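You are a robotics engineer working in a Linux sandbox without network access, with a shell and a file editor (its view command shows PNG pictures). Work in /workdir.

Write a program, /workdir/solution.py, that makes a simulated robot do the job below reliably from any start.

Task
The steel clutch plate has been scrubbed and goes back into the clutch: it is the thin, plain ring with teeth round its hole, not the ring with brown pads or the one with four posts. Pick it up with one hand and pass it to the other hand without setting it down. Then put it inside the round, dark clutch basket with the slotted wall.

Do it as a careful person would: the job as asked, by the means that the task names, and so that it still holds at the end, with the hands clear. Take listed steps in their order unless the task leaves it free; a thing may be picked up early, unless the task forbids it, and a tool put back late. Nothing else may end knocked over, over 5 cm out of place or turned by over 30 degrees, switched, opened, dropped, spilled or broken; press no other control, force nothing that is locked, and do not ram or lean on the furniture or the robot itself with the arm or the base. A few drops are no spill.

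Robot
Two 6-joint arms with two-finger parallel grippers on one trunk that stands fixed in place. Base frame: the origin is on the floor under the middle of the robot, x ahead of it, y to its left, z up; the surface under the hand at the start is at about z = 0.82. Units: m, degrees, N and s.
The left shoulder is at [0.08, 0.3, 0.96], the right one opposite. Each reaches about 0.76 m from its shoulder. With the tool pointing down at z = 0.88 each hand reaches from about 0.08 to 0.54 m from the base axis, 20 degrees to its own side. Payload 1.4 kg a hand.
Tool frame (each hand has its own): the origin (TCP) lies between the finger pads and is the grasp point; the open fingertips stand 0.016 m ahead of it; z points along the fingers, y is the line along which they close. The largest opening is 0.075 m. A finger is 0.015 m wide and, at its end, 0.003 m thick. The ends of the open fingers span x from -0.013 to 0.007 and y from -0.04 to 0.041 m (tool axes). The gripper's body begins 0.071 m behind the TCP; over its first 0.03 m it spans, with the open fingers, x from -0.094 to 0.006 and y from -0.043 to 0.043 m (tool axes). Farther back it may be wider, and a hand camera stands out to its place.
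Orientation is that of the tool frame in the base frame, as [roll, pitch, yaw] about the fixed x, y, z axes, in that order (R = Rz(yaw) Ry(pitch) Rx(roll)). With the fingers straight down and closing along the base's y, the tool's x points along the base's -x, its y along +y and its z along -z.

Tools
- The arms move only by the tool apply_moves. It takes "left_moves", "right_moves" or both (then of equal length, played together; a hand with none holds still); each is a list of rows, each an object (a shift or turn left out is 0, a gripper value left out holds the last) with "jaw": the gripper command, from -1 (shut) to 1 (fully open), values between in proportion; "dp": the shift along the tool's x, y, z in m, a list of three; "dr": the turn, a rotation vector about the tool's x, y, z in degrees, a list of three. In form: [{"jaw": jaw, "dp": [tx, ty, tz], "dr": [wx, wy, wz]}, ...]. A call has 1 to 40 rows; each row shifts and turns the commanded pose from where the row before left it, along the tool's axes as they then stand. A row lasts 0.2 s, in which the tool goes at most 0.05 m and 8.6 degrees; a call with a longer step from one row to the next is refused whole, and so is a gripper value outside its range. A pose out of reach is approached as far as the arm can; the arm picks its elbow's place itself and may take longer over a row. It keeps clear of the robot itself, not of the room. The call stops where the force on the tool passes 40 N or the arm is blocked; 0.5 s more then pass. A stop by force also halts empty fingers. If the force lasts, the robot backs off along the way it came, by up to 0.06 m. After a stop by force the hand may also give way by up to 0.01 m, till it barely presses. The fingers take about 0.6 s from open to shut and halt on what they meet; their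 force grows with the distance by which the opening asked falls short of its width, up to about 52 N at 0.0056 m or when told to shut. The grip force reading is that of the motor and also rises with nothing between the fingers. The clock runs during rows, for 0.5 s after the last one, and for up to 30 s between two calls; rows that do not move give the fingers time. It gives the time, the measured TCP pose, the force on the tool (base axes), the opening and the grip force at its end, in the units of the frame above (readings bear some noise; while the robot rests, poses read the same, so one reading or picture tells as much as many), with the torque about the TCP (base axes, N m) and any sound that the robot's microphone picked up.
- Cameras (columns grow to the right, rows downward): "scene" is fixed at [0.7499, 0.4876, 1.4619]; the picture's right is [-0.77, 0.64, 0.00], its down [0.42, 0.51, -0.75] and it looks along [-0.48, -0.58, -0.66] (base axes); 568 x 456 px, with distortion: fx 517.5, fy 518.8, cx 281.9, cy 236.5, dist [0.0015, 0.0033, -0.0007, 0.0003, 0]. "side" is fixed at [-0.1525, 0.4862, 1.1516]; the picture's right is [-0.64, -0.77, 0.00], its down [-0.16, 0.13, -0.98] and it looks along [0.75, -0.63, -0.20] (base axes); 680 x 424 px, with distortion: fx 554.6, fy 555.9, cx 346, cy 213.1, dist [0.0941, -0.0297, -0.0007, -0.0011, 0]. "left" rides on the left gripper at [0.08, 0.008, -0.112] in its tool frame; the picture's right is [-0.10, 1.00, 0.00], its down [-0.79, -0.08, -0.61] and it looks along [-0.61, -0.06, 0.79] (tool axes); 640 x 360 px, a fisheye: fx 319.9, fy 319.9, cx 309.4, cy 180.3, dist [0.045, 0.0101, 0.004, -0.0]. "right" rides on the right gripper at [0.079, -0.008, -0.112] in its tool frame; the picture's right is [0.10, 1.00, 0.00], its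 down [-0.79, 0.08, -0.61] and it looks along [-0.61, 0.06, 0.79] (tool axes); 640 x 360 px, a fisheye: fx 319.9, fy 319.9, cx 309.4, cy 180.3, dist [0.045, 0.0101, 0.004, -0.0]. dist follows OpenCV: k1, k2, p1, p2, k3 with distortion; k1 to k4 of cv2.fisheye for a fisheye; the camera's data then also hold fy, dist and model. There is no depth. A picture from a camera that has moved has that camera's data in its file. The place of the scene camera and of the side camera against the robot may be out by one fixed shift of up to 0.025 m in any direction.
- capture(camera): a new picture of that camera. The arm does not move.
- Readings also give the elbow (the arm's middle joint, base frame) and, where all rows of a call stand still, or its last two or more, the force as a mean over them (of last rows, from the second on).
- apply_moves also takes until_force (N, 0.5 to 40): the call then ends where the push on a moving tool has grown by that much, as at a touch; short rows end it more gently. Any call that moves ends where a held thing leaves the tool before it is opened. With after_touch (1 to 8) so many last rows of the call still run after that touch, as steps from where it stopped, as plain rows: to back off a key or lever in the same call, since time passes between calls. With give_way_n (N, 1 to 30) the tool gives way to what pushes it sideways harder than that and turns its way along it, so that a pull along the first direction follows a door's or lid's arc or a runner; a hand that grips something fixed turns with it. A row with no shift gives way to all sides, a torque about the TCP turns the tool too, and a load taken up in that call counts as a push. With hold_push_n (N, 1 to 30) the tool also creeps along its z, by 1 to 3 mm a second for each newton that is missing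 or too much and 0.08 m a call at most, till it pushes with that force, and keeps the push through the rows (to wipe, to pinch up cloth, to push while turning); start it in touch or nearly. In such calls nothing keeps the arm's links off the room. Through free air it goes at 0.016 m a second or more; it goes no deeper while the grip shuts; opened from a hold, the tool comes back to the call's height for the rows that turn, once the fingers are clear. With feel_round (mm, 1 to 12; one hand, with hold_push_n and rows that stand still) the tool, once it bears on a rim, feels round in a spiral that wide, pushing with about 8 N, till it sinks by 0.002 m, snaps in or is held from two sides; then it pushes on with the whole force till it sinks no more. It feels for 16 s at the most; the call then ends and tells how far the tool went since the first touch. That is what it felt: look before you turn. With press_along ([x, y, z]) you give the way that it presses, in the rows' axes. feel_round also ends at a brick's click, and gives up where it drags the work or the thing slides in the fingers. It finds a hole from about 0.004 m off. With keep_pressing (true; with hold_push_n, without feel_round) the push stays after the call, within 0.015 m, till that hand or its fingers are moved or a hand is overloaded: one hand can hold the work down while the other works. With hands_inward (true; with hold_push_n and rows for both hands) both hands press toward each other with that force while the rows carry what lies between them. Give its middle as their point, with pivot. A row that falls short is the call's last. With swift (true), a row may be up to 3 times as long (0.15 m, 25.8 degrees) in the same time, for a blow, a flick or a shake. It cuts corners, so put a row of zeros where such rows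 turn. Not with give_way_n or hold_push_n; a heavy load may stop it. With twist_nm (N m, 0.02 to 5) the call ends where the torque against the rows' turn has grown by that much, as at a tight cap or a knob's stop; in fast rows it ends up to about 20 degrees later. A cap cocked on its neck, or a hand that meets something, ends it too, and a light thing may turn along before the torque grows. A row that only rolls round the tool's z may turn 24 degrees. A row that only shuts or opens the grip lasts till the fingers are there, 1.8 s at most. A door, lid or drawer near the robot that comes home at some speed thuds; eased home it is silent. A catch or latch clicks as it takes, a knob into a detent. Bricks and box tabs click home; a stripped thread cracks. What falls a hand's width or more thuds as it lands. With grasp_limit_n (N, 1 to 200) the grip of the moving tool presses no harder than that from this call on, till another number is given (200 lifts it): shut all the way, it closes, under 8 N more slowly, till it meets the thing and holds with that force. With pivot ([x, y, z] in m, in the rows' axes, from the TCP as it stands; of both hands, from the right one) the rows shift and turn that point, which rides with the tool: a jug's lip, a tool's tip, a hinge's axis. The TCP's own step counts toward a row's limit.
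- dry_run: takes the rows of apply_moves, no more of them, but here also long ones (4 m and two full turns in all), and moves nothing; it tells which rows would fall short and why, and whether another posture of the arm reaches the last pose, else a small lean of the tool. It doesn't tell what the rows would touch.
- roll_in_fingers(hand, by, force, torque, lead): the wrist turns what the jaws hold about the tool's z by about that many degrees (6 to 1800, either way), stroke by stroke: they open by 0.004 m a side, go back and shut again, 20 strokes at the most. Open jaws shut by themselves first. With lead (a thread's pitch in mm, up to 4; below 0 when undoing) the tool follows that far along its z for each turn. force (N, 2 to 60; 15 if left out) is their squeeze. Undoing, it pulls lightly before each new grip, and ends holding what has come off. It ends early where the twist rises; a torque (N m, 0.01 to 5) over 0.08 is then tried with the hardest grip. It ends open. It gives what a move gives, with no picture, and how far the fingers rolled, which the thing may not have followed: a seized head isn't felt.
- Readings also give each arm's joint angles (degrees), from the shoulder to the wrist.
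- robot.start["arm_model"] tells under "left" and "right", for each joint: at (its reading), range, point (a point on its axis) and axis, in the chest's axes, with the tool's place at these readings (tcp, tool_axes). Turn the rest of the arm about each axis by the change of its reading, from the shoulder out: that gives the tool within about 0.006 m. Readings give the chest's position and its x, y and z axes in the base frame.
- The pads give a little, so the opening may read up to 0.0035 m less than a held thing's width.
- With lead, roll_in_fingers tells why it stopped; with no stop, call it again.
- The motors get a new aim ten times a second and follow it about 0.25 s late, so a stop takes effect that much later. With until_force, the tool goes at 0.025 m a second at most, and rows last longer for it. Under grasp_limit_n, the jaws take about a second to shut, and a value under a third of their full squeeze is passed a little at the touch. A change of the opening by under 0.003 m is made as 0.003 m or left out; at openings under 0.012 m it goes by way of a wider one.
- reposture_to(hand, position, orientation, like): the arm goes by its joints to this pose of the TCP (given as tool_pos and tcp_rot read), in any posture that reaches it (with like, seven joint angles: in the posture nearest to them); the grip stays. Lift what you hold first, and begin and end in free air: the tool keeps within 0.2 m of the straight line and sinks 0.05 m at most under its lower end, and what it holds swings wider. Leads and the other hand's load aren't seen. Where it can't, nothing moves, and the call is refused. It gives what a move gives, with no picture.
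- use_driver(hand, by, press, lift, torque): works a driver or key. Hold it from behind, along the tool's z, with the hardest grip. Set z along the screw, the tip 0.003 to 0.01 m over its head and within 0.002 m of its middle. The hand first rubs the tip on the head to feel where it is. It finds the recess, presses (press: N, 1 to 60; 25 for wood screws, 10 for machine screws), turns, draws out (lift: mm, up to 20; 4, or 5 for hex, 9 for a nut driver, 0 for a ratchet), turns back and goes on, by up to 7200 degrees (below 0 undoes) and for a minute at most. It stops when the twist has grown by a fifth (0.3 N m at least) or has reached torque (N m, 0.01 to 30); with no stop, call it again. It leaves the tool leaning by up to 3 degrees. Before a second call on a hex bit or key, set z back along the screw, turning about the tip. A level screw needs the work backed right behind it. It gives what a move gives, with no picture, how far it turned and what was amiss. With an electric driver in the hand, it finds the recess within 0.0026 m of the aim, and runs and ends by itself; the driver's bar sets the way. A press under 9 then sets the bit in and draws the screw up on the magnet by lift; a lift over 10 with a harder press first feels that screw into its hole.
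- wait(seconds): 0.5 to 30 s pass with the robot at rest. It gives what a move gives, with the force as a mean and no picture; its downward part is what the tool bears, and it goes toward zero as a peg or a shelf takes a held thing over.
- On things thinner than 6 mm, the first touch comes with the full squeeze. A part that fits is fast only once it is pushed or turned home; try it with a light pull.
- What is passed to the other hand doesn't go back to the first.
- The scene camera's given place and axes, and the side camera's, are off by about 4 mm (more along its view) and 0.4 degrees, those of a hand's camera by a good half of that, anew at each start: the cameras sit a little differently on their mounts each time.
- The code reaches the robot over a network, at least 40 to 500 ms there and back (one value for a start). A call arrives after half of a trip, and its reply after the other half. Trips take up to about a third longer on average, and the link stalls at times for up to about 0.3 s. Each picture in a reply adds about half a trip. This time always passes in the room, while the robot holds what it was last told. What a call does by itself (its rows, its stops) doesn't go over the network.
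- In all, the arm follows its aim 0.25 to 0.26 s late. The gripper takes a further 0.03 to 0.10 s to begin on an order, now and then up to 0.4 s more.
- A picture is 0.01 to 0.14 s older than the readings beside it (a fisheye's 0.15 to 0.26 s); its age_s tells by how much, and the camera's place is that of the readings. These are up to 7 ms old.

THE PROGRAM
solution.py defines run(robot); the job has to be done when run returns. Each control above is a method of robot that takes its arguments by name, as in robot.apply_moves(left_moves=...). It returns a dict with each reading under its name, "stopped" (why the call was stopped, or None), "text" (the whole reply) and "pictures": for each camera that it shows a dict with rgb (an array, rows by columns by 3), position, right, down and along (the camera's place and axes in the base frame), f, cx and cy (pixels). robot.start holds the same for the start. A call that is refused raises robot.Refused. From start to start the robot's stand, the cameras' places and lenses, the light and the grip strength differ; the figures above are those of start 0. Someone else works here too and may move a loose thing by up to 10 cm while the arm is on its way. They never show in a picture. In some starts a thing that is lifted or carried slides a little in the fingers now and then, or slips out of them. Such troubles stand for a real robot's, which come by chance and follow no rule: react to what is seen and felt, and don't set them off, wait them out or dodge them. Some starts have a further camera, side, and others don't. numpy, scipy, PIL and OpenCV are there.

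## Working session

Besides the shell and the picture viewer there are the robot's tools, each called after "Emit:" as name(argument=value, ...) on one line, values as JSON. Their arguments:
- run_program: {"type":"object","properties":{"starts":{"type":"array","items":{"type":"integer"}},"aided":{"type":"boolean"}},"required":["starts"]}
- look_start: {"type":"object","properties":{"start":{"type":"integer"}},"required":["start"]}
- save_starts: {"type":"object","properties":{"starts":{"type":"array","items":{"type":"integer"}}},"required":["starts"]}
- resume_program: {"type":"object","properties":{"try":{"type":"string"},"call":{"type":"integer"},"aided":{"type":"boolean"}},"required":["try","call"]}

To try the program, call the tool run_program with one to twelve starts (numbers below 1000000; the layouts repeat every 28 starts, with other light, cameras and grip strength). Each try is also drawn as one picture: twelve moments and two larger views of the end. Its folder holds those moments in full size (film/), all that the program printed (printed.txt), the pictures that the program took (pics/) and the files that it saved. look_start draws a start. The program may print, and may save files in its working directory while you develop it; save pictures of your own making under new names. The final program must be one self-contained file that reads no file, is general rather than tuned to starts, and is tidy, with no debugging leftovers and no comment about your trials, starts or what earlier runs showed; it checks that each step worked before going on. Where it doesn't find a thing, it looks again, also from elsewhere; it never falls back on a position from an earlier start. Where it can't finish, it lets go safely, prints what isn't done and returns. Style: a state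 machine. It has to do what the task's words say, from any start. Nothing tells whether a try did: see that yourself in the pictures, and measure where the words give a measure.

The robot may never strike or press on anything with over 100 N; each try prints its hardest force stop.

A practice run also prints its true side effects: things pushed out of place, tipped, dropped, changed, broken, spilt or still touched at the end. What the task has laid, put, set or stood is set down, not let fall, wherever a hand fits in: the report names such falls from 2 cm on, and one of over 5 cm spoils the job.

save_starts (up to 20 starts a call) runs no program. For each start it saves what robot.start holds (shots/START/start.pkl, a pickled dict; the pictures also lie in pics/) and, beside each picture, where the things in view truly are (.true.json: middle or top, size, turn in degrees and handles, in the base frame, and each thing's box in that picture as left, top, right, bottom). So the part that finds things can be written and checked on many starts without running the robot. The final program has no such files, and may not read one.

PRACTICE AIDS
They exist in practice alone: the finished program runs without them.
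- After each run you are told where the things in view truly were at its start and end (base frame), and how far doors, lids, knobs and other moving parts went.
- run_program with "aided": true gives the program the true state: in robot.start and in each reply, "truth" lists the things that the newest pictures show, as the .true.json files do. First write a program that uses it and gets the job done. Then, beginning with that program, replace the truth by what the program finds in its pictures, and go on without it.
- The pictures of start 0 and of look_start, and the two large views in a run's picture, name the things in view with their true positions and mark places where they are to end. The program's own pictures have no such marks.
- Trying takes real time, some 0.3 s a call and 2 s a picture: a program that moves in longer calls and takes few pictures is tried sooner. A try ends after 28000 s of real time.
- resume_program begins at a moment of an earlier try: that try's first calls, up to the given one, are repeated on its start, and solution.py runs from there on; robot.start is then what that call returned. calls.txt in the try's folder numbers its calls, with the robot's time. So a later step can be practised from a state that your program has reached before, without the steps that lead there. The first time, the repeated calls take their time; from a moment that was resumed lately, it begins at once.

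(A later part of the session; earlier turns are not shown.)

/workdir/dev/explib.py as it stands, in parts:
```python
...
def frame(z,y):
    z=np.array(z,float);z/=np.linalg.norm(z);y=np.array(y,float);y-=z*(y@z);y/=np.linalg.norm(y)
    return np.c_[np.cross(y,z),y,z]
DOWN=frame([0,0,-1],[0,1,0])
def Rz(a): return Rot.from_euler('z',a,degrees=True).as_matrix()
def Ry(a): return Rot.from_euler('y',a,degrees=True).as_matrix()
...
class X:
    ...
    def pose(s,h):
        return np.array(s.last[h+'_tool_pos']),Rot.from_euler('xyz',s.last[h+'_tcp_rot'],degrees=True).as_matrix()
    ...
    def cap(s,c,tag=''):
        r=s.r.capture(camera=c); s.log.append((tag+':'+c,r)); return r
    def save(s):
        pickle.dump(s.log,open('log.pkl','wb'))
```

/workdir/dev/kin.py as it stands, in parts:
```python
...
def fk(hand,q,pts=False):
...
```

```bash
cd /workdir; ls runs/003_start0 runs/003_start0/pics | head -40; head -c 1500 runs/003_start0/printed.txt; python3 -c "
import pickle
L=pickle.load(open('runs/003_start0/log.pkl','rb'))
for t,r in L:
    if t in('survey','h1'): print(t,r['text'][:1500],[k for k in r])
"; cat runs/003_start0/calls.txt | cut -c1-200 | head -14
```

```text
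runs/003_start0:
calls.txt
film
film.png
log.pkl
pics
printed.txt
solution.py

runs/003_start0/pics:
000_left.json
000_left.png
000_right.json
000_right.png
000_scene.json
000_scene.png
000_side.json
000_side.png
011_left.json
011_left.png
012_right.json
012_right.png
013_scene.json
013_scene.png
015_right.json
015_right.png
017_right.json
017_right.png
019_right.json
019_right.png
023_left.json
023_left.png
024_scene.json
024_scene.png
025_side.json
025_side.png
027_left.json
027_left.png
029_left.json
029_left.png
up left t 1.6 err mm [  4.7   1.  -11.9] deg [ 0.3 -0.3 -0.1] F [-1.3, 0.5, -2.6] w 0.075 0.1 None []
up right t 1.6 err mm [  2.8  -1.2 -12.6] deg [-0.3  0.9  0.1] F [-0.4, -1.1, -2.4] w 0.075 0.1 None []
time_s: 1.6
left_tool_pos: [0.3647, 0.301, 1.0181]
left_tcp_rot: [179.7, 0.3, 179.9]
left_contact_force: [-1.3, 0.5, -2.6]
left_moment: [0.06, -0.17, 0.0]
left_width: 0.075
left_finger_force: 0.1
left_joint angles: [0.0, 17.6, 0.0, 75.5, 86.7, 90.3, -0.2]
left_elbow: [0.1601, 0.3, 1.212]
left hand out of reach, approached as far as the arm can: row 5 (row 5: joint 4 at its end (1 is at the shoulder); short by 0.008 m and 0.0 degrees)
right_tool_pos: [0.3628, -0.3012, 1.0174]
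right_tcp_rot: [-179.7, -0.9, -179.9]
right_contact_force: [-0.4, -1.1, -2.4]
right_moment: [-0.04, -0.07, 0.03]
right_width: 0.075
right_finger_force: 0.1
right_joint angles: [-0.1, 18.2, 0.0, 75.1, 87.6, 90.3, -0.2]
right_elbow: [0.1621, -0.2999, 1.211]
right hand out of reach, approached as far as the arm can: row 5 (row 5: joint 4 at its end (1 is at the shoulder); short by 0.007 m and 0.0 degrees)
left joints allow a turn about the tool's z of: [120.0, -120.0]
right joints allow a turn about the tool's z of: [120.0, -120.0]
chest position: [-0.0, 0.0001, 0.9599]
chest axes: [[1.0, 0.0, 0.0], [0.0, 1.0, 0.0], [0.0, 0.0, 1.0]]
['stopped', 'text', 'time_s', 'left_tool_pos', 'left_tcp_rot', 'left_contact_force', 'left_moment', 'left_width', 'left_finger_force', 'left_joint angles', 'left_elbow', 'left survey time_s: 8.0
left_tool_pos: [0.373, 0.2844, 1.0227]
left_tcp_rot: [179.9, 2.0, 179.9]
left_contact_force: [-5.2, 0.9, -4.1]
left_moment: [0.04, -0.15, -0.04]
left_width: 0.075
left_finger_force: 0.1
left_joint angles: [2.6, 18.2, 0.0, 73.3, 86.5, 90.2, 2.5]
left_elbow: [0.1622, 0.295, 1.2111]
left hand out of reach, approached as far as the arm can: row 2 (row 2: joint 4 at its end (1 is at the shoulder); short by 0.02 m and 0.0 degrees)
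right_tool_pos: [0.3732, -0.2465, 1.0048]
right_tcp_rot: [-179.9, 0.1, -179.7]
right_contact_force: [-1.4, -1.2, 0.4]
right_moment: [-0.02, 0.08, 0.1]
right_width: 0.075
right_finger_force: 0.0
right_joint angles: [8.6, 20.3, 0.0, 74.9, 84.7, 90.1, 8.3]
right_elbow: [0.17, -0.2828, 1.208]
left joints allow a turn about the tool's z of: [120.0, -120.0]
right joints allow a turn about the tool's z of: [110.0, -130.0]
chest position: [-0.0, 0.0001, 0.9599]
chest axes: [[1.0, 0.0, 0.0], [0.0, 1.0, 0.0], [0.0, 0.0, 1.0]] ['stopped', 'text', 'time_s', 'left_tool_pos', 'left_tcp_rot', 'left_contact_force', 'left_moment', 'left_width', 'left_finger_force', 'left_joint angles', 'left_elbow', 'left hand out of reach, approached as far as the arm can', 'right_tool_pos', 'right_tcp_rot', 'right_contact_force', 'right_moment', 'right_width', 'right_finger_force', 'right_joint angles', 'right_elbow', "left joints allow a turn about the tool's z of", "right joints allow a turn about the tool's z of", 'chest position', 'chest axes', 'truth', 'pictures']
h1 time_s: 20.9
left_tool_pos: [0.3768, 0.3268, 0.9886]
left_tcp_rot: [-93.9, 2.8, -137.1]
left_contact_force: [-2.4, -0.1, 1.8]
left_moment: [-0.04, 0.0, -0.09]
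left_width: 0.075
left_finger_force: 0.0
left_joint angles: [-37.1, 7.8, 0.0, 141.3, -26.0, 7.2, 54.4]
left_elbow: [0.1039, 0.3341, 1.2219]
right_tool_pos: [0.3767, -0.2385, 1.0125]
right_tcp_rot: [-179.8, -0.6, -179.7]
right_contact_force: [0.5, 0.0, -3.3]
right_moment: [0.01, 0.0, 0.05]
right_width: 0.075
right_finger_force: 0.1
right_joint angles: [9.8, 22.5, 0.0, 70.2, 87.9, 90.1, 9.4]
right_elbow: [0.1792, -0.2789, 1.204]
right hand out of reach, approached as far as the arm can: row 1 (row 1: joint 4 at its end (1 is at the shoulder); short by 0.008 m and 0.0 degrees)
left joints allow a turn about the tool's z of: [180.0, -60.0]
right joints allow a turn about the tool's z of: [110.0, -130.0]
chest position: [-0.0, 0.0001, 0.9599]
chest axes: [[1.0, 0.0, 0.0], [0.0, 1.0, 0.0], [0.0, 0.0, 1.0]] ['stopped', 'text', 'time_s', 'left_tool_pos', 'left_tcp_rot', 'left_contact_force', 'left_moment', 'left_width', 'left_finger_force', 'left_joint angles', 'left_elbow', 'right_tool_pos', 'right_tcp_rot', 'right_contact_force', 'right_moment', 'right_width', 'right_finger_force', 'right_joint angles', 'right_elbow', 'right hand out of reach, approached as far as the arm can', "left joints allow a turn about the tool's z of", "right joints allow a turn about the tool's z of", 'chest position', 'chest axes', 'truth', 'pictures']
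1 1.6 s apply_moves
2 2.5 s apply_moves
3 3.2 s apply_moves
4 4.0 s apply_moves
5 4.8 s apply_moves
6 5.5 s apply_moves
7 6.3 s apply_moves
8 7.0 s apply_moves
9 8.0 s apply_moves
10 8.1 s capture
11 8.1 s capture
12 8.2 s capture
13 9.4 s apply_moves
14 9.4 s capture
```

```bash
cd /workdir/dev; cat > a1.py <<'E'
from kin import *
np.set_printoptions(precision=2,suppress=True,linewidth=150)
L=pickle.load(open('../runs/003_start0/log.pkl','rb'))
for t,r in L:
    if 'left_tool_pos' in r and t in('up','survey','b1','b2','p1','p2','p3'):
        for h in('left','right'):
            p,R=fk(h,r[h+'_joint angles']);Rm=Rot.from_euler('xyz',r[h+'_tcp_rot'],degrees=True).as_matrix()
            print(t,h,r[h+'_joint angles'],(p-r[h+'_tool_pos'])*1000,np.degrees(Rot.from_matrix(R@Rm.T).as_rotvec()))
E
python3 a1.py; cd ../runs/003_start0; python3 -c "
import cv2,numpy as np
a=[cv2.imread('pics/'+f+'.png') for f in ('011_left','017_right','023_left','029_left')]
cv2.imwrite('/tmp/a.png',np.vstack([np.hstack(a[:2]),np.hstack(a[2:])]))"
```

```text
up left [0.0, 17.6, 0.0, 75.5, 86.7, 90.3, -0.2] [-0.17  0.07 -0.35] [-0.   0.1 -0.1]
up right [-0.1, 18.2, 0.0, 75.1, 87.6, 90.3, -0.2] [-0.08 -0.33 -0.45] [ 0. -0.  0.]
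survey left [2.6, 18.2, 0.0, 73.3, 86.5, 90.2, 2.5] [-0.    0.09 -0.14] [ 0.01 -0.01  0.01]
survey right [8.6, 20.3, 0.0, 74.9, 84.7, 90.1, 8.3] [ 0.22  0.06 -0.1 ] [ 0.02 -0.02  0.  ]
b1 left [2.6, 18.2, 0.0, 73.3, 86.5, 90.2, 2.5] [-0.1   0.09 -0.24] [ 0.01 -0.01  0.01]
b1 right [7.9, 33.6, 0.0, 69.1, 77.6, 90.1, 7.8] [0.12 0.47 0.22] [ 0.06 -0.02  0.1 ]
b2 left [2.6, 18.2, 0.0, 73.3, 86.5, 90.2, 2.5] [-0.2   0.09 -0.24] [ 0.01 -0.01  0.01]
b2 right [2.5, 33.4, 0.0, 75.3, 70.6, 90.2, 2.5] [-0.3   0.24  0.1 ] [ 0.03 -0.01  0.  ]
p1 left [-39.9, 8.1, 0.0, 127.0, 10.7, 5.7, 31.4] [ 0.31 -0.07  0.04] [ 0.02 -0.   -0.03]
p1 right [8.6, 22.5, 0.0, 70.3, 87.8, 90.1, 8.4] [-0.13  0.04 -0.05] [ 0.01 -0.03 -0.  ]
p2 left [-40.8, 15.8, 0.0, 129.6, 8.1, 5.4, 23.5] [-0.05 -0.35  0.1 ] [-0.06 -0.03 -0.05]
p2 right [8.6, 22.5, 0.0, 70.3, 87.8, 90.1, 8.4] [-0.13  0.04 -0.15] [ 0.01 -0.03 -0.  ]
p3 left [-41.2, 22.5, 0.0, 130.0, 5.2, 5.3, 20.0] [-0.24 -0.18 -0.34] [-0.09  0.1  -0.09]
p3 right [8.6, 22.5, 0.0, 70.3, 87.8, 90.1, 8.4] [-0.13 -0.06 -0.15] [ 0.01 -0.03 -0.  ]
```

View /tmp/a.png

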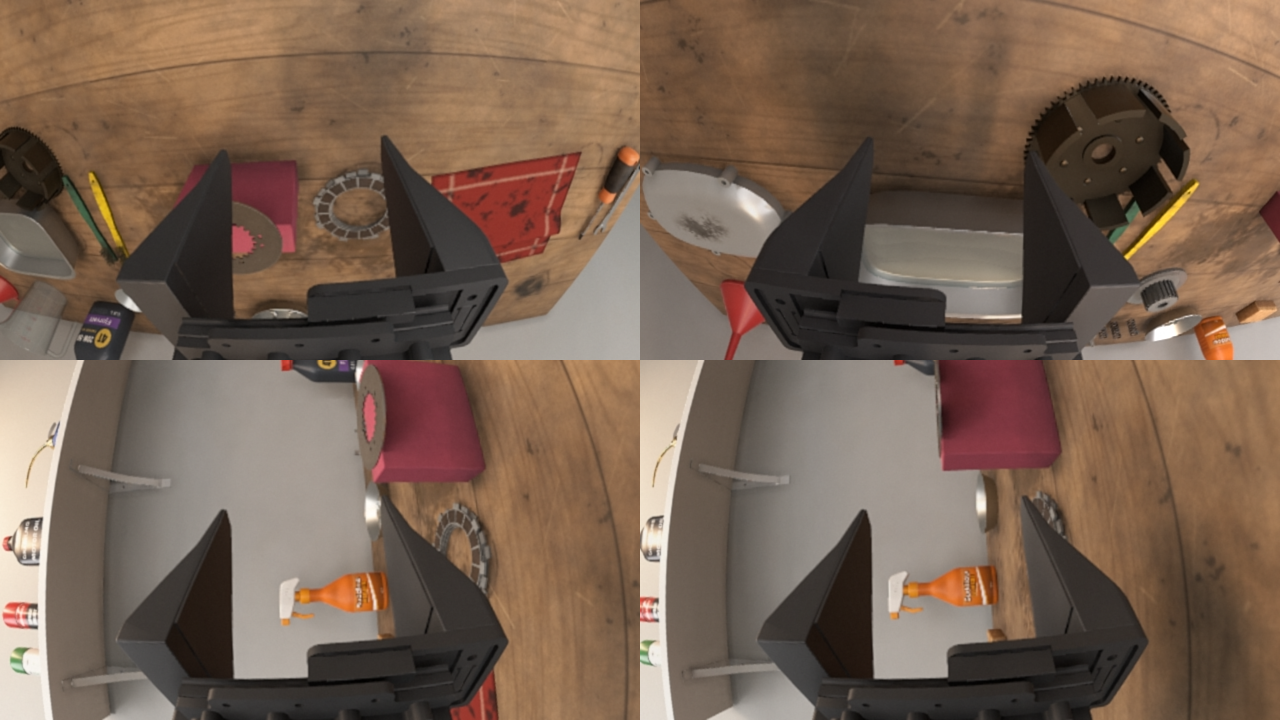

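```bash
cd /workdir/dev; cat >> explib.py <<'E'
class Kin:
    def __init__(s,start,hand):
        m=start['arm_model'][hand]; s.idx=[0,1,3,4,5,6]
        s.at=np.array(m['at'])[s.idx]; s.ax=np.array(m['axis'])[s.idx]; s.ax/=np.linalg.norm(s.ax,axis=1)[:,None]
        s.pt=np.array(m['point'])[s.idx]; s.lo,s.hi=np.array(m['range'])[s.idx].T
        s.tcp=np.array(m['tcp']); s.R=np.array(m['tool_axes']).T; s.c=np.array(start['chest position'])
    def fk(s,q):
        R=np.eye(3);t=s.c.copy();P=[];A=[]
        Rs=Rot.from_rotvec(s.ax*np.radians(q-s.at)[:,None]).as_matrix()
        for i in range(6):
            P.append(R@s.pt[i]+t);A.append(R@s.ax[i]);t=t+R@(s.pt[i]-Rs[i]@s.pt[i]);R=R@Rs[i]
        p=R@s.tcp+t;A=np.array(A)
        return p,R@s.R,np.vstack([np.cross(A,p-np.array(P)).T,A.T*.2])
    def ik(s,p,R,q):
        q=np.array(q,float)
        for _ in range(60):
            pp,RR,J=s.fk(q);e=np.r_[p-pp,Rot.from_matrix(R@RR.T).as_rotvec()*.2]
            if np.linalg.norm(e)<1e-5:break
            d=np.degrees(np.linalg.solve(J.T@J+1e-6*np.eye(6),J.T@e));q+=d*min(1,20/np.abs(d).max())
        return q,min((q-s.lo).min(),(s.hi-q).min()) if np.linalg.norm(e)<1e-3 else -99
class Y(X):
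    def __init__(s,robot):
        X.__init__(s,robot); s.k={h:Kin(robot.start,h) for h in s.cmd}; s.q={h:s.k[h].at.copy() for h in s.cmd}
    def j(s,tag,h,p,R,seed=None,line=False,jaw=None,step=.03,hold=0,**kw):
        k=s.k[h];q0=s.q[h];p=np.array(p,float);q1,m=k.ik(p,R,q0 if seed is None else seed)
        if m<1: print(tag,'UNREACH',q1.round(0),m); return
        p0,R0=s.cmd[h]
        n=max(1,int(np.ceil(np.linalg.norm(p-p0)/step)),int(np.ceil(np.degrees(Rot.from_matrix(R0.T@R).magnitude())/6)))
        if line: path=[(p0+(p-p0)*i/n,R0@Rot.from_rotvec(Rot.from_matrix(R0.T@R).as_rotvec()*i/n).as_matrix()) for i in range(1,n+1)]
        else:
            n=int(n*1.4)+1; path=[k.fk(q0+(q1-q0)*i/n)[:2] for i in range(1,n)]+[(p,R)]
        rows=[]
        for pi,Ri in path:
            rows.append({'dp':(R0.T@(pi-p0)).tolist(),'dr':np.degrees(Rot.from_matrix(R0.T@Ri).as_rotvec()).tolist()});p0,R0=pi,Ri
            if jaw is not None: rows[-1]['jaw']=jaw
        rows+=[{'dp':[0,0,0]}]*hold
        r=s.r.apply_moves(**{h+'_moves':rows},**kw);s.last=r;s.cmd[h]=(p,R);s.q[h]=q1
        r['cmdq']=(h,q1); r['cmd']=(p,R); s.log.append((tag,r))
        pm,Rm=s.pose(h)
        print(tag,h[0],r['time_s'],'q',q1.round(0),'dq',(np.array(r[h+'_joint angles'])[k.idx]-q1).round(1),'mm',((pm-p)*1000).round(1),'F',r[h+'_contact_force'],'w',r[h+'_width'],r[h+'_finger_force'],r['stopped'],'SHORT' if 'out of reach' in r['text'] else '')
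        return r
    def jaw(s,h,v,n=4,**kw):
        r=s.r.apply_moves(**{h+'_moves':[{'jaw':v}]*n},**kw);s.last=r;s.log.append(('jaw',r));print('jaw',h,v,r[h+'_width'],r[h+'_finger_force'],r[h+'_contact_force'],r['stopped']);return r
E
cat explib.py > ../solution.py; cat >> ../solution.py <<'E'
def run(robot):
    x=Y(robot)
    try:
        x.j('up','left',[.36,.3,1.0],DOWN,line=True)
        x.j('up','right',[.38,-.3,.97],DOWN,line=True)
        x.j('s','left',[.42,.22,1.06],Ry(-25)@DOWN);x.cap('left','s')
        x.j('s','right',[.42,-.15,.99],Ry(-15)@DOWN);x.cap('right','s');x.cap('scene','s')
        x.j('b1','right',[.48,-.19,.93],DOWN);x.cap('right','b1')
        x.j('b2','right',[.48,-.19,.89],DOWN);x.cap('right','b2')
        x.j('b3','right',[.48,-.15,.89],DOWN);x.cap('right','b3')
        x.j('b3','right',[.48,-.15,.89],DOWN@Rz(90));x.cap('right','b3r')
        x.j('b4','right',[.40,-.25,.97],DOWN)
        Rp=Rz(-48)@frame([1,0,0],[0,0,-1]);z=Rp[:,2];g=np.array([.477,.212,.931])
        x.j('p1','left',g-z*.05+[0,0,.08],Rp,seed=[-15,35,135,-80,25,90]);x.cap('left','p1');x.cap('scene','p1')
        x.j('p2','left',g-z*.05+[0,0,.04],Rp,line=True);x.cap('left','p2')
        x.j('p3','left',g-z*.05+[0,0,.0],Rp,line=True);x.cap('left','p3');x.cap('scene','p3');x.cap('side','p3')
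        x.j('p4','left',g-z*.05+[0,0,.08],Rp,line=True)
        Rh=Rz(-60)@frame([1,0,0],[0,0,-1])
        x.j('h1','left',[.45,.10,1.0],Rh)
        x.j('h1','left',[.45,.03,.92],Rh)
        x.j('h2','right',[.40,-.06,.98],DOWN);x.cap('right','h2');x.cap('scene','h2');x.cap('left','h2')
        x.jaw('left',-1);x.jaw('right',-1);x.cap('right','h3');x.cap('left','h3')
        x.jaw('right',0);x.cap('right','h4');x.cap('left','h4')
    finally:
        x.save()
E
```

```text
(no output)
```

Emit:
run_program(starts=[0])

```text
start 0: the program ran to its end; ended at 39 s after 36 calls; force stops 0; side effects: cable box is still touched; picture: runs/004_start0/film.png
truly, at the start (base frame, m): steel clutch plate middle [0.52, 0.2, 0.931], turned 0.0 degrees; clutch basket top [0.48, -0.15, 0.825], turned 0.0 degrees; brake cable box middle [0.52, 0.2, 0.875], turned 90.0 degrees; clutch basket middle [0.48, -0.15, 0.84], turned 0.0 degrees; friction disc middle [0.578, 0.341, 0.828], turned 26.0 degrees; friction disc middle [0.578, 0.343, 0.825], turned 13.0 degrees; friction disc middle [0.578, 0.345, 0.822], turned 0.0 degrees; wash tray middle [0.618, -0.255, 0.847], turned 90.0 degrees; green nylon brush middle [0.598, -0.082, 0.83], turned 0.0 degrees; sprocket cover middle [0.611, -0.543, 0.834], turned 88.0 degrees; yellow wire brush middle [0.593, -0.039, 0.83], turned -8.0 degrees; red rag middle [0.628, 0.57, 0.823], its own corners [[0.532, 0.436, 0.821], [0.75, 0.47, 0.821], [0.721, 0.704, 0.821], [0.498, 0.673, 0.821]], 99% lying open; clutch hub middle [0.718, 0.07, 0.837], turned 0.0 degrees
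truly, at the end (base frame, m): steel clutch plate middle [0.551, 0.141, 0.873], turned -1.0 degrees; clutch basket top [0.48, -0.15, 0.825], turned 0.0 degrees; clutch basket middle [0.48, -0.15, 0.84], turned 0.0 degrees; yellow wire brush middle [0.593, -0.039, 0.83], turned -8.0 degrees; brake cable box middle [0.522, 0.21, 0.874], turned 88.0 degrees; green nylon brush middle [0.598, -0.082, 0.83], turned 0.0 degrees; wash tray middle [0.618, -0.255, 0.847], turned 90.0 degrees; clutch hub middle [0.718, 0.07, 0.837], turned 0.0 degrees; oil dish middle [0.778, -0.07, 0.838], turned 0.0 degrees; friction disc middle [0.578, 0.341, 0.828], turned 26.0 degrees; friction disc middle [0.578, 0.343, 0.825], turned 13.0 degrees; friction disc middle [0.578, 0.345, 0.822], turned 0.0 degrees; sprocket cover middle [0.611, -0.543, 0.834], turned 88.0 degrees; clutch spring middle [0.853, 0.037, 0.835], turned 0.0 degrees; clutch spring middle [0.853, 0.105, 0.835], turned 0.0 degrees; clutch spring middle [0.861, 0.003, 0.835], turned 0.0 degrees
up l 1.6 q [ 0. 16. 82. 82. 90.  0.] dq [-0.1  0.3  0.7 -0.3  0.3 -0.2] mm [-1.4  1.1 -4.3] F [-1.6, 0.8, -2.9] w 0.075 0.1 None 
up r 2.9 q [-0. 20. 83. 77. 90. -0.] dq [-0.2  0.8  0.2 -0.2  0.2 -0.2] mm [-0.2 -2.2 -5.2] F [-2.6, 0.3, -2.9] w 0.075 0.0 None 
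s l 5.2 q [14. 11. 75. 70. 96. 12.] dq [-0.2  0.4  0.4  0.4 -0.2 -0.1] mm [-1.9  0.6 -4.6] F [6.0, -1.7, 3.2] w 0.075 0.1 None 
s r 7.6 q [23. 23. 74. 69. 96. 22.] dq [-0.  -0.2 -0.   0.6 -0.3 -0.1] mm [-2.4 -0.9  0.9] F [-4.7, -2.6, -2.2] w 0.075 0.1 None 
b1 UNREACH [13. 53. 40. 88. 90. 13.] 0.3529431964756782
b2 r 10.0 q [13. 51. 52. 77. 90. 13.] dq [ 0.3 -1.   1.1 -0.4  0.5  0.4] mm [-1.8  0.4  2.8] F [-11.0, -2.0, -2.5] w 0.075 0.1 None 
b3 r 11.2 q [18. 55. 45. 80. 90. 18.] dq [-0.2 -0.7  0.8 -0.4  0.4 -0.5] mm [-0.1 -3.6  1.7] F [-9.4, -3.7, -1.9] w 0.075 0.1 None 
b3 r 16.3 q [ 14.  38.  74.  68.  90. 104.] dq [ 0.4  0.9 -0.5  0.2  0.2 -0.2] mm [-1.4  2.8 -5.1] F [5.3, 1.4, 1.2] w 0.075 0.0 None 
b4 r 21.3 q [ 7. 26. 75. 79. 90.  7.] dq [ 0.4  0.8 -0.2  0.1 -0.   0.3] mm [ 0.2  2.5 -3.2] F [-2.8, 0.4, -2.0] w 0.075 0.1 None 
p1 l 26.5 q [-19.  17. 140. -67.  23.  90.] dq [-0.1 -0.4 -0.1  0.9  0.3 -0.7] mm [1.2 0.5 0.8] F [2.1, -0.2, 1.1] w 0.075 0.0 None 
p2 l 27.6 q [-19.  26. 141. -77.  23.  90.] dq [ 0.  -0.4 -0.2  0.6  0.3 -0.7] mm [1.7 0.5 2.1] F [0.1, -0.2, 5.9] w 0.075 0.1 None 
p3 UNREACH [-19.  36. 141. -87.  23.  90.] 0.7064281810357329
p4 l 28.9 q [-19.  17. 140. -67.  23.  90.] dq [ 0.   0.6  0.2  0.3  0.4 -0.7] mm [ 0.7  0.1 -5.7] F [-0.4, 0.2, -5.0] w 0.075 0.1 None 
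h1 l 31.1 q [  6.  23. 134. -67.  36.  90.] dq [-0.1 -0.9  0.2 -0.6  0.3 -0.2] mm [0.3 1.4 6.4] F [-2.5, 1.5, 1.2] w 0.0749 0.2 None 
h1 l 32.8 q [ 17.  42. 131. -83.  47.  90.] dq [  0.7  -4.2  -2.4 -11.2  -0.3  -0.4] mm [-0.3 -6.2 74.2] F [-0.9, -2.1, 13.5] w 0.0739 0.0 None 
h2 UNREACH [32. 47. 38. 95. 90. 32.] -7.0755986496149035
jaw left -1 0.0 39.9 [-0.6, -1.6, 5.2] None
jaw right -1 0.0 35.1 [0.4, 0.4, -0.7] None
jaw right 0 0.038 0.0 [3.4, 0.3, 1.0] None
```

View /workdir/runs/004_start0/film.png

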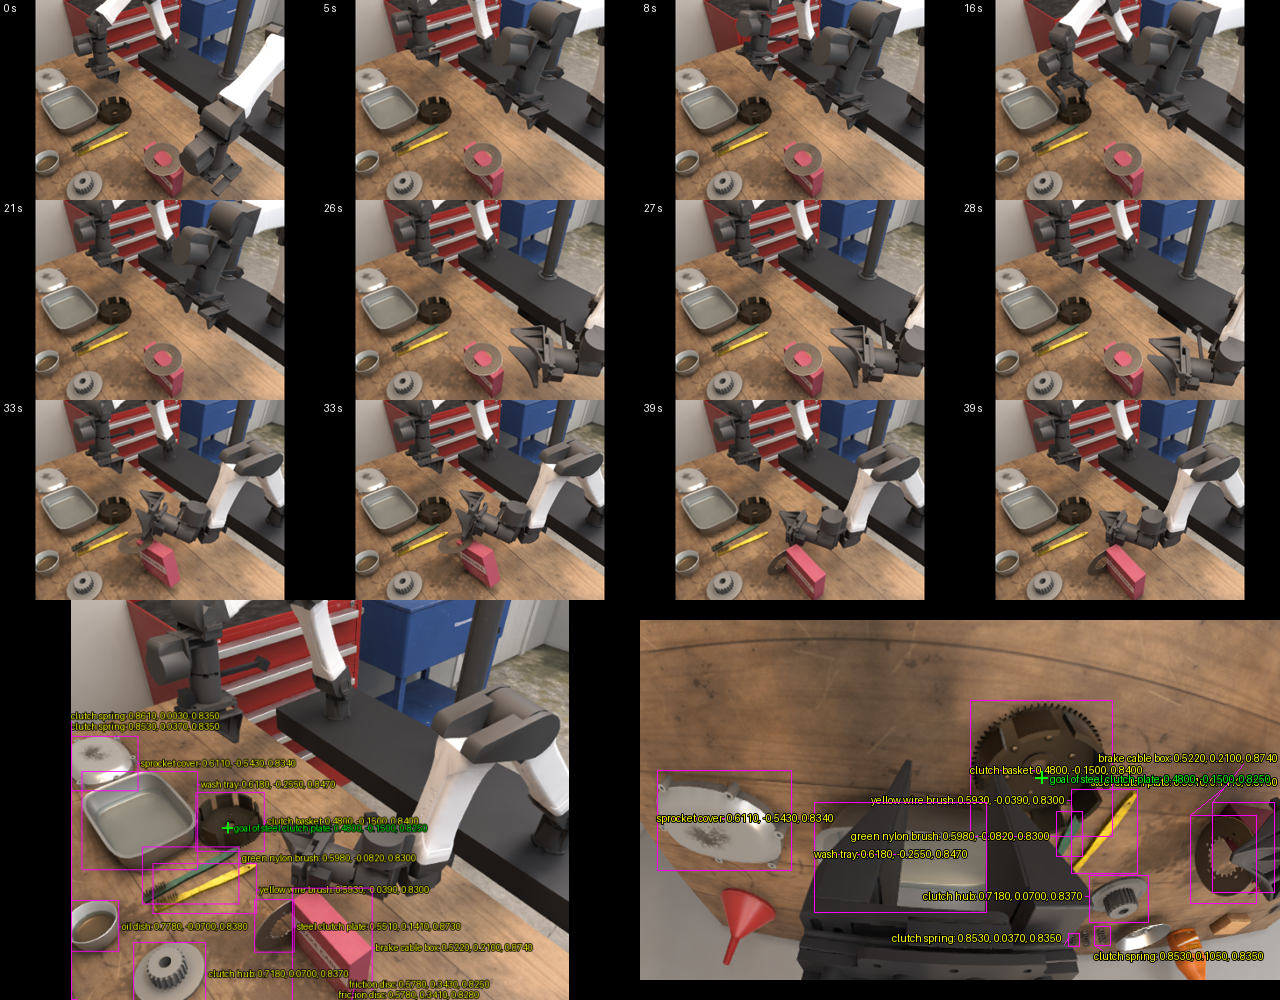

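```bash
cd /workdir/runs/004_start0; ls pics/*.png | tr '\n' ' '; python3 -c "
import cv2,numpy as np,pickle
L=pickle.load(open('log.pkl','rb'))
D={t:r for t,r in L}
a=[list(D[t]['pictures'].values())[0]['rgb'][...,::-1] for t in ('s:left','s:right','b2:right','b3r:right','p1:left','p2:left')]
cv2.imwrite('/tmp/a.png',np.vstack([np.hstack(a[:2]),np.hstack(a[2:4]),np.hstack(a[4:])]))"
```

```text
pics/000_left.png pics/000_right.png pics/000_scene.png pics/000_side.png pics/005_left.png pics/007_right.png pics/008_scene.png pics/009_right.png pics/011_right.png pics/013_right.png pics/016_right.png pics/021_left.png pics/022_scene.png pics/024_left.png pics/025_left.png pics/026_scene.png pics/027_side.png pics/031_right.png pics/033_scene.png pics/034_left.png pics/037_right.png pics/038_left.png pics/041_right.png pics/042_left.png 
```

View /tmp/a.png

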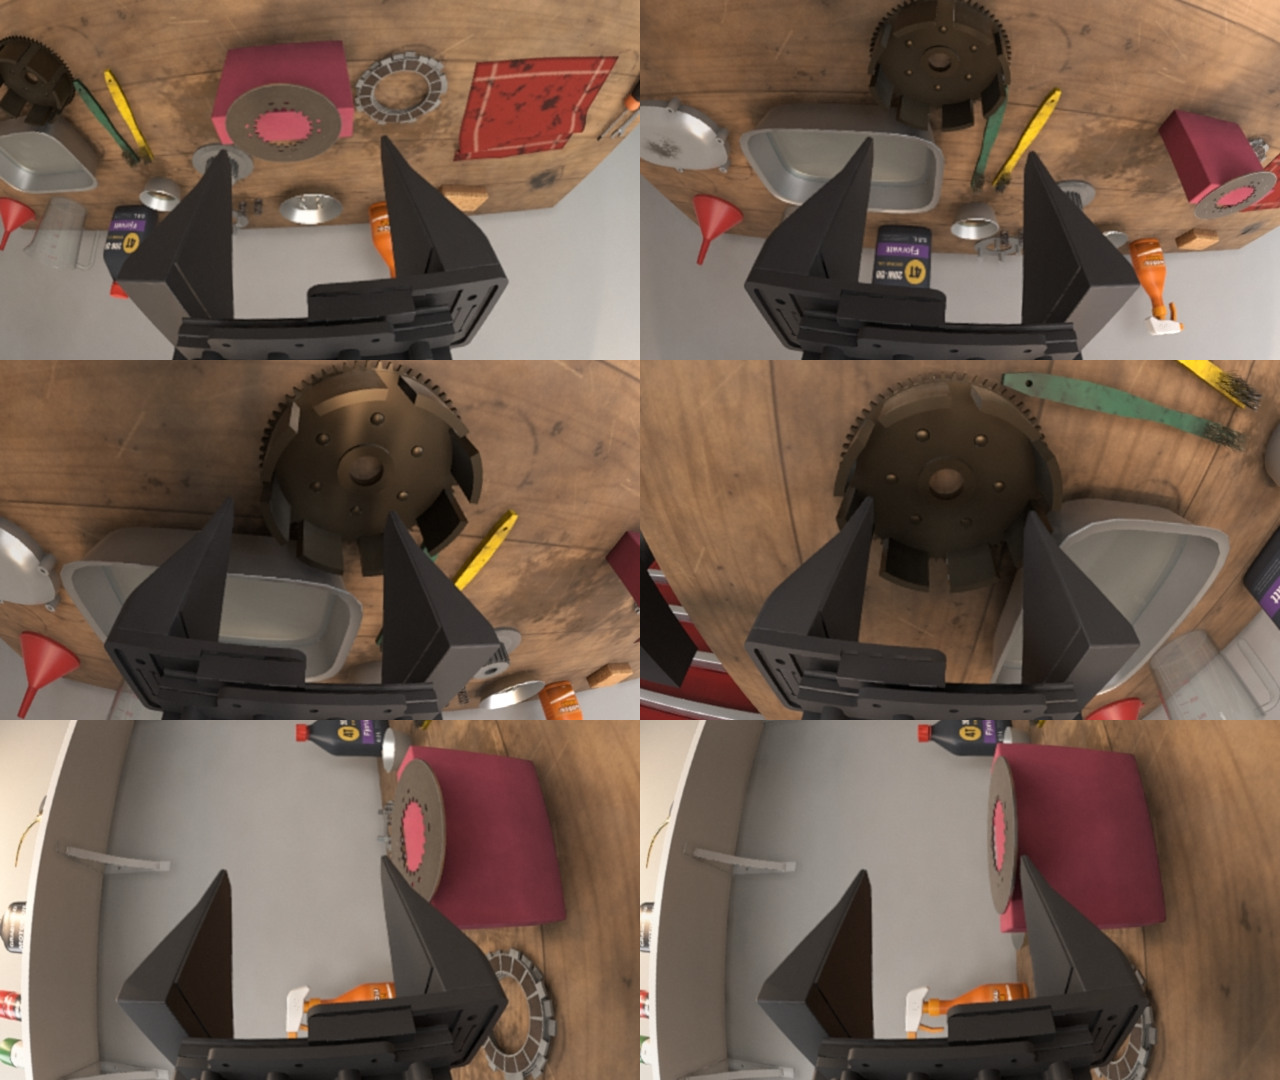

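```bash
cd /workdir/dev; cat > cam.py <<'E'
import numpy as np, cv2, pickle
def proj(pic,P):
    Rc=np.array([pic['right'],pic['down'],pic['along']]);X=(np.asarray(P,float)-pic['position'])@Rc.T
    d=pic['dist']
    if pic['model']=='fisheye':
        r=np.hypot(X[...,0],X[...,1])+1e-12;t=np.arctan2(r,X[...,2]);t2=t*t
        s=t*(1+t2*(d[0]+t2*(d[1]+t2*(d[2]+t2*d[3]))))/r;x,y=X[...,0]*s,X[...,1]*s
    else:
        a,b=X[...,0]/X[...,2],X[...,1]/X[...,2];r2=a*a+b*b;k=1+r2*(d[0]+r2*(d[1]+r2*d[4]))
        x=a*k+2*d[2]*a*b+d[3]*(r2+2*a*a);y=b*k+d[2]*(r2+2*b*b)+2*d[3]*a*b
    return np.stack([x*pic['f']+pic['cx'],y*pic['fy']+pic['cy']],-1)
def rect(pic,c,half=.08,res=.0002):
    g=np.arange(-half,half,res);P=np.stack([c[0]+g[None]+0*g[:,None],c[1]-g[:,None]+0*g[None],c[2]+0*g[None]*g[:,None]],-1)
    uv=proj(pic,P).astype('f4');return cv2.remap(pic['rgb'][...,::-1].copy(),uv[...,0],uv[...,1],cv2.INTER_CUBIC)
def pics(run):
    return [(t,list(r['pictures'].values())[0],r) for t,r in pickle.load(open(f'/workdir/runs/{run}/log.pkl','rb')) if ':' in t]
E
python3 -c "
from cam import *
D={t:p for t,p,r in pics('004_start0')}
S=pickle.load(open('../shots/14/start.pkl','rb'))['pictures']['scene']
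S4=pickle.load(open('../shots/4/start.pkl','rb'))['pictures']['scene']
a=[rect(D['s:left'],[.52,.2,.932]),rect(S,[.52,.25,.932])]
g=lambda im:(255*(im/255.)**.55).astype('u1')
b=[g(rect(D['b3r:right'],[.48,-.15,.825])),g(rect(D['b3r:right'],[.48,-.15,.86]))]
cv2.imwrite('/tmp/a.png',np.vstack([np.hstack(a),np.hstack(b)]))
a=[g(D[k]['rgb'][100:,60:560,::-1]) for k in ('s:right','h4:right','h3:right','h3:left')]
cv2.imwrite('/tmp/b.png',cv2.resize(np.vstack([np.hstack(a[:2]),np.hstack(a[2:])]),None,fx=1.5,fy=1.5))
"
```

```text
(no output)
```

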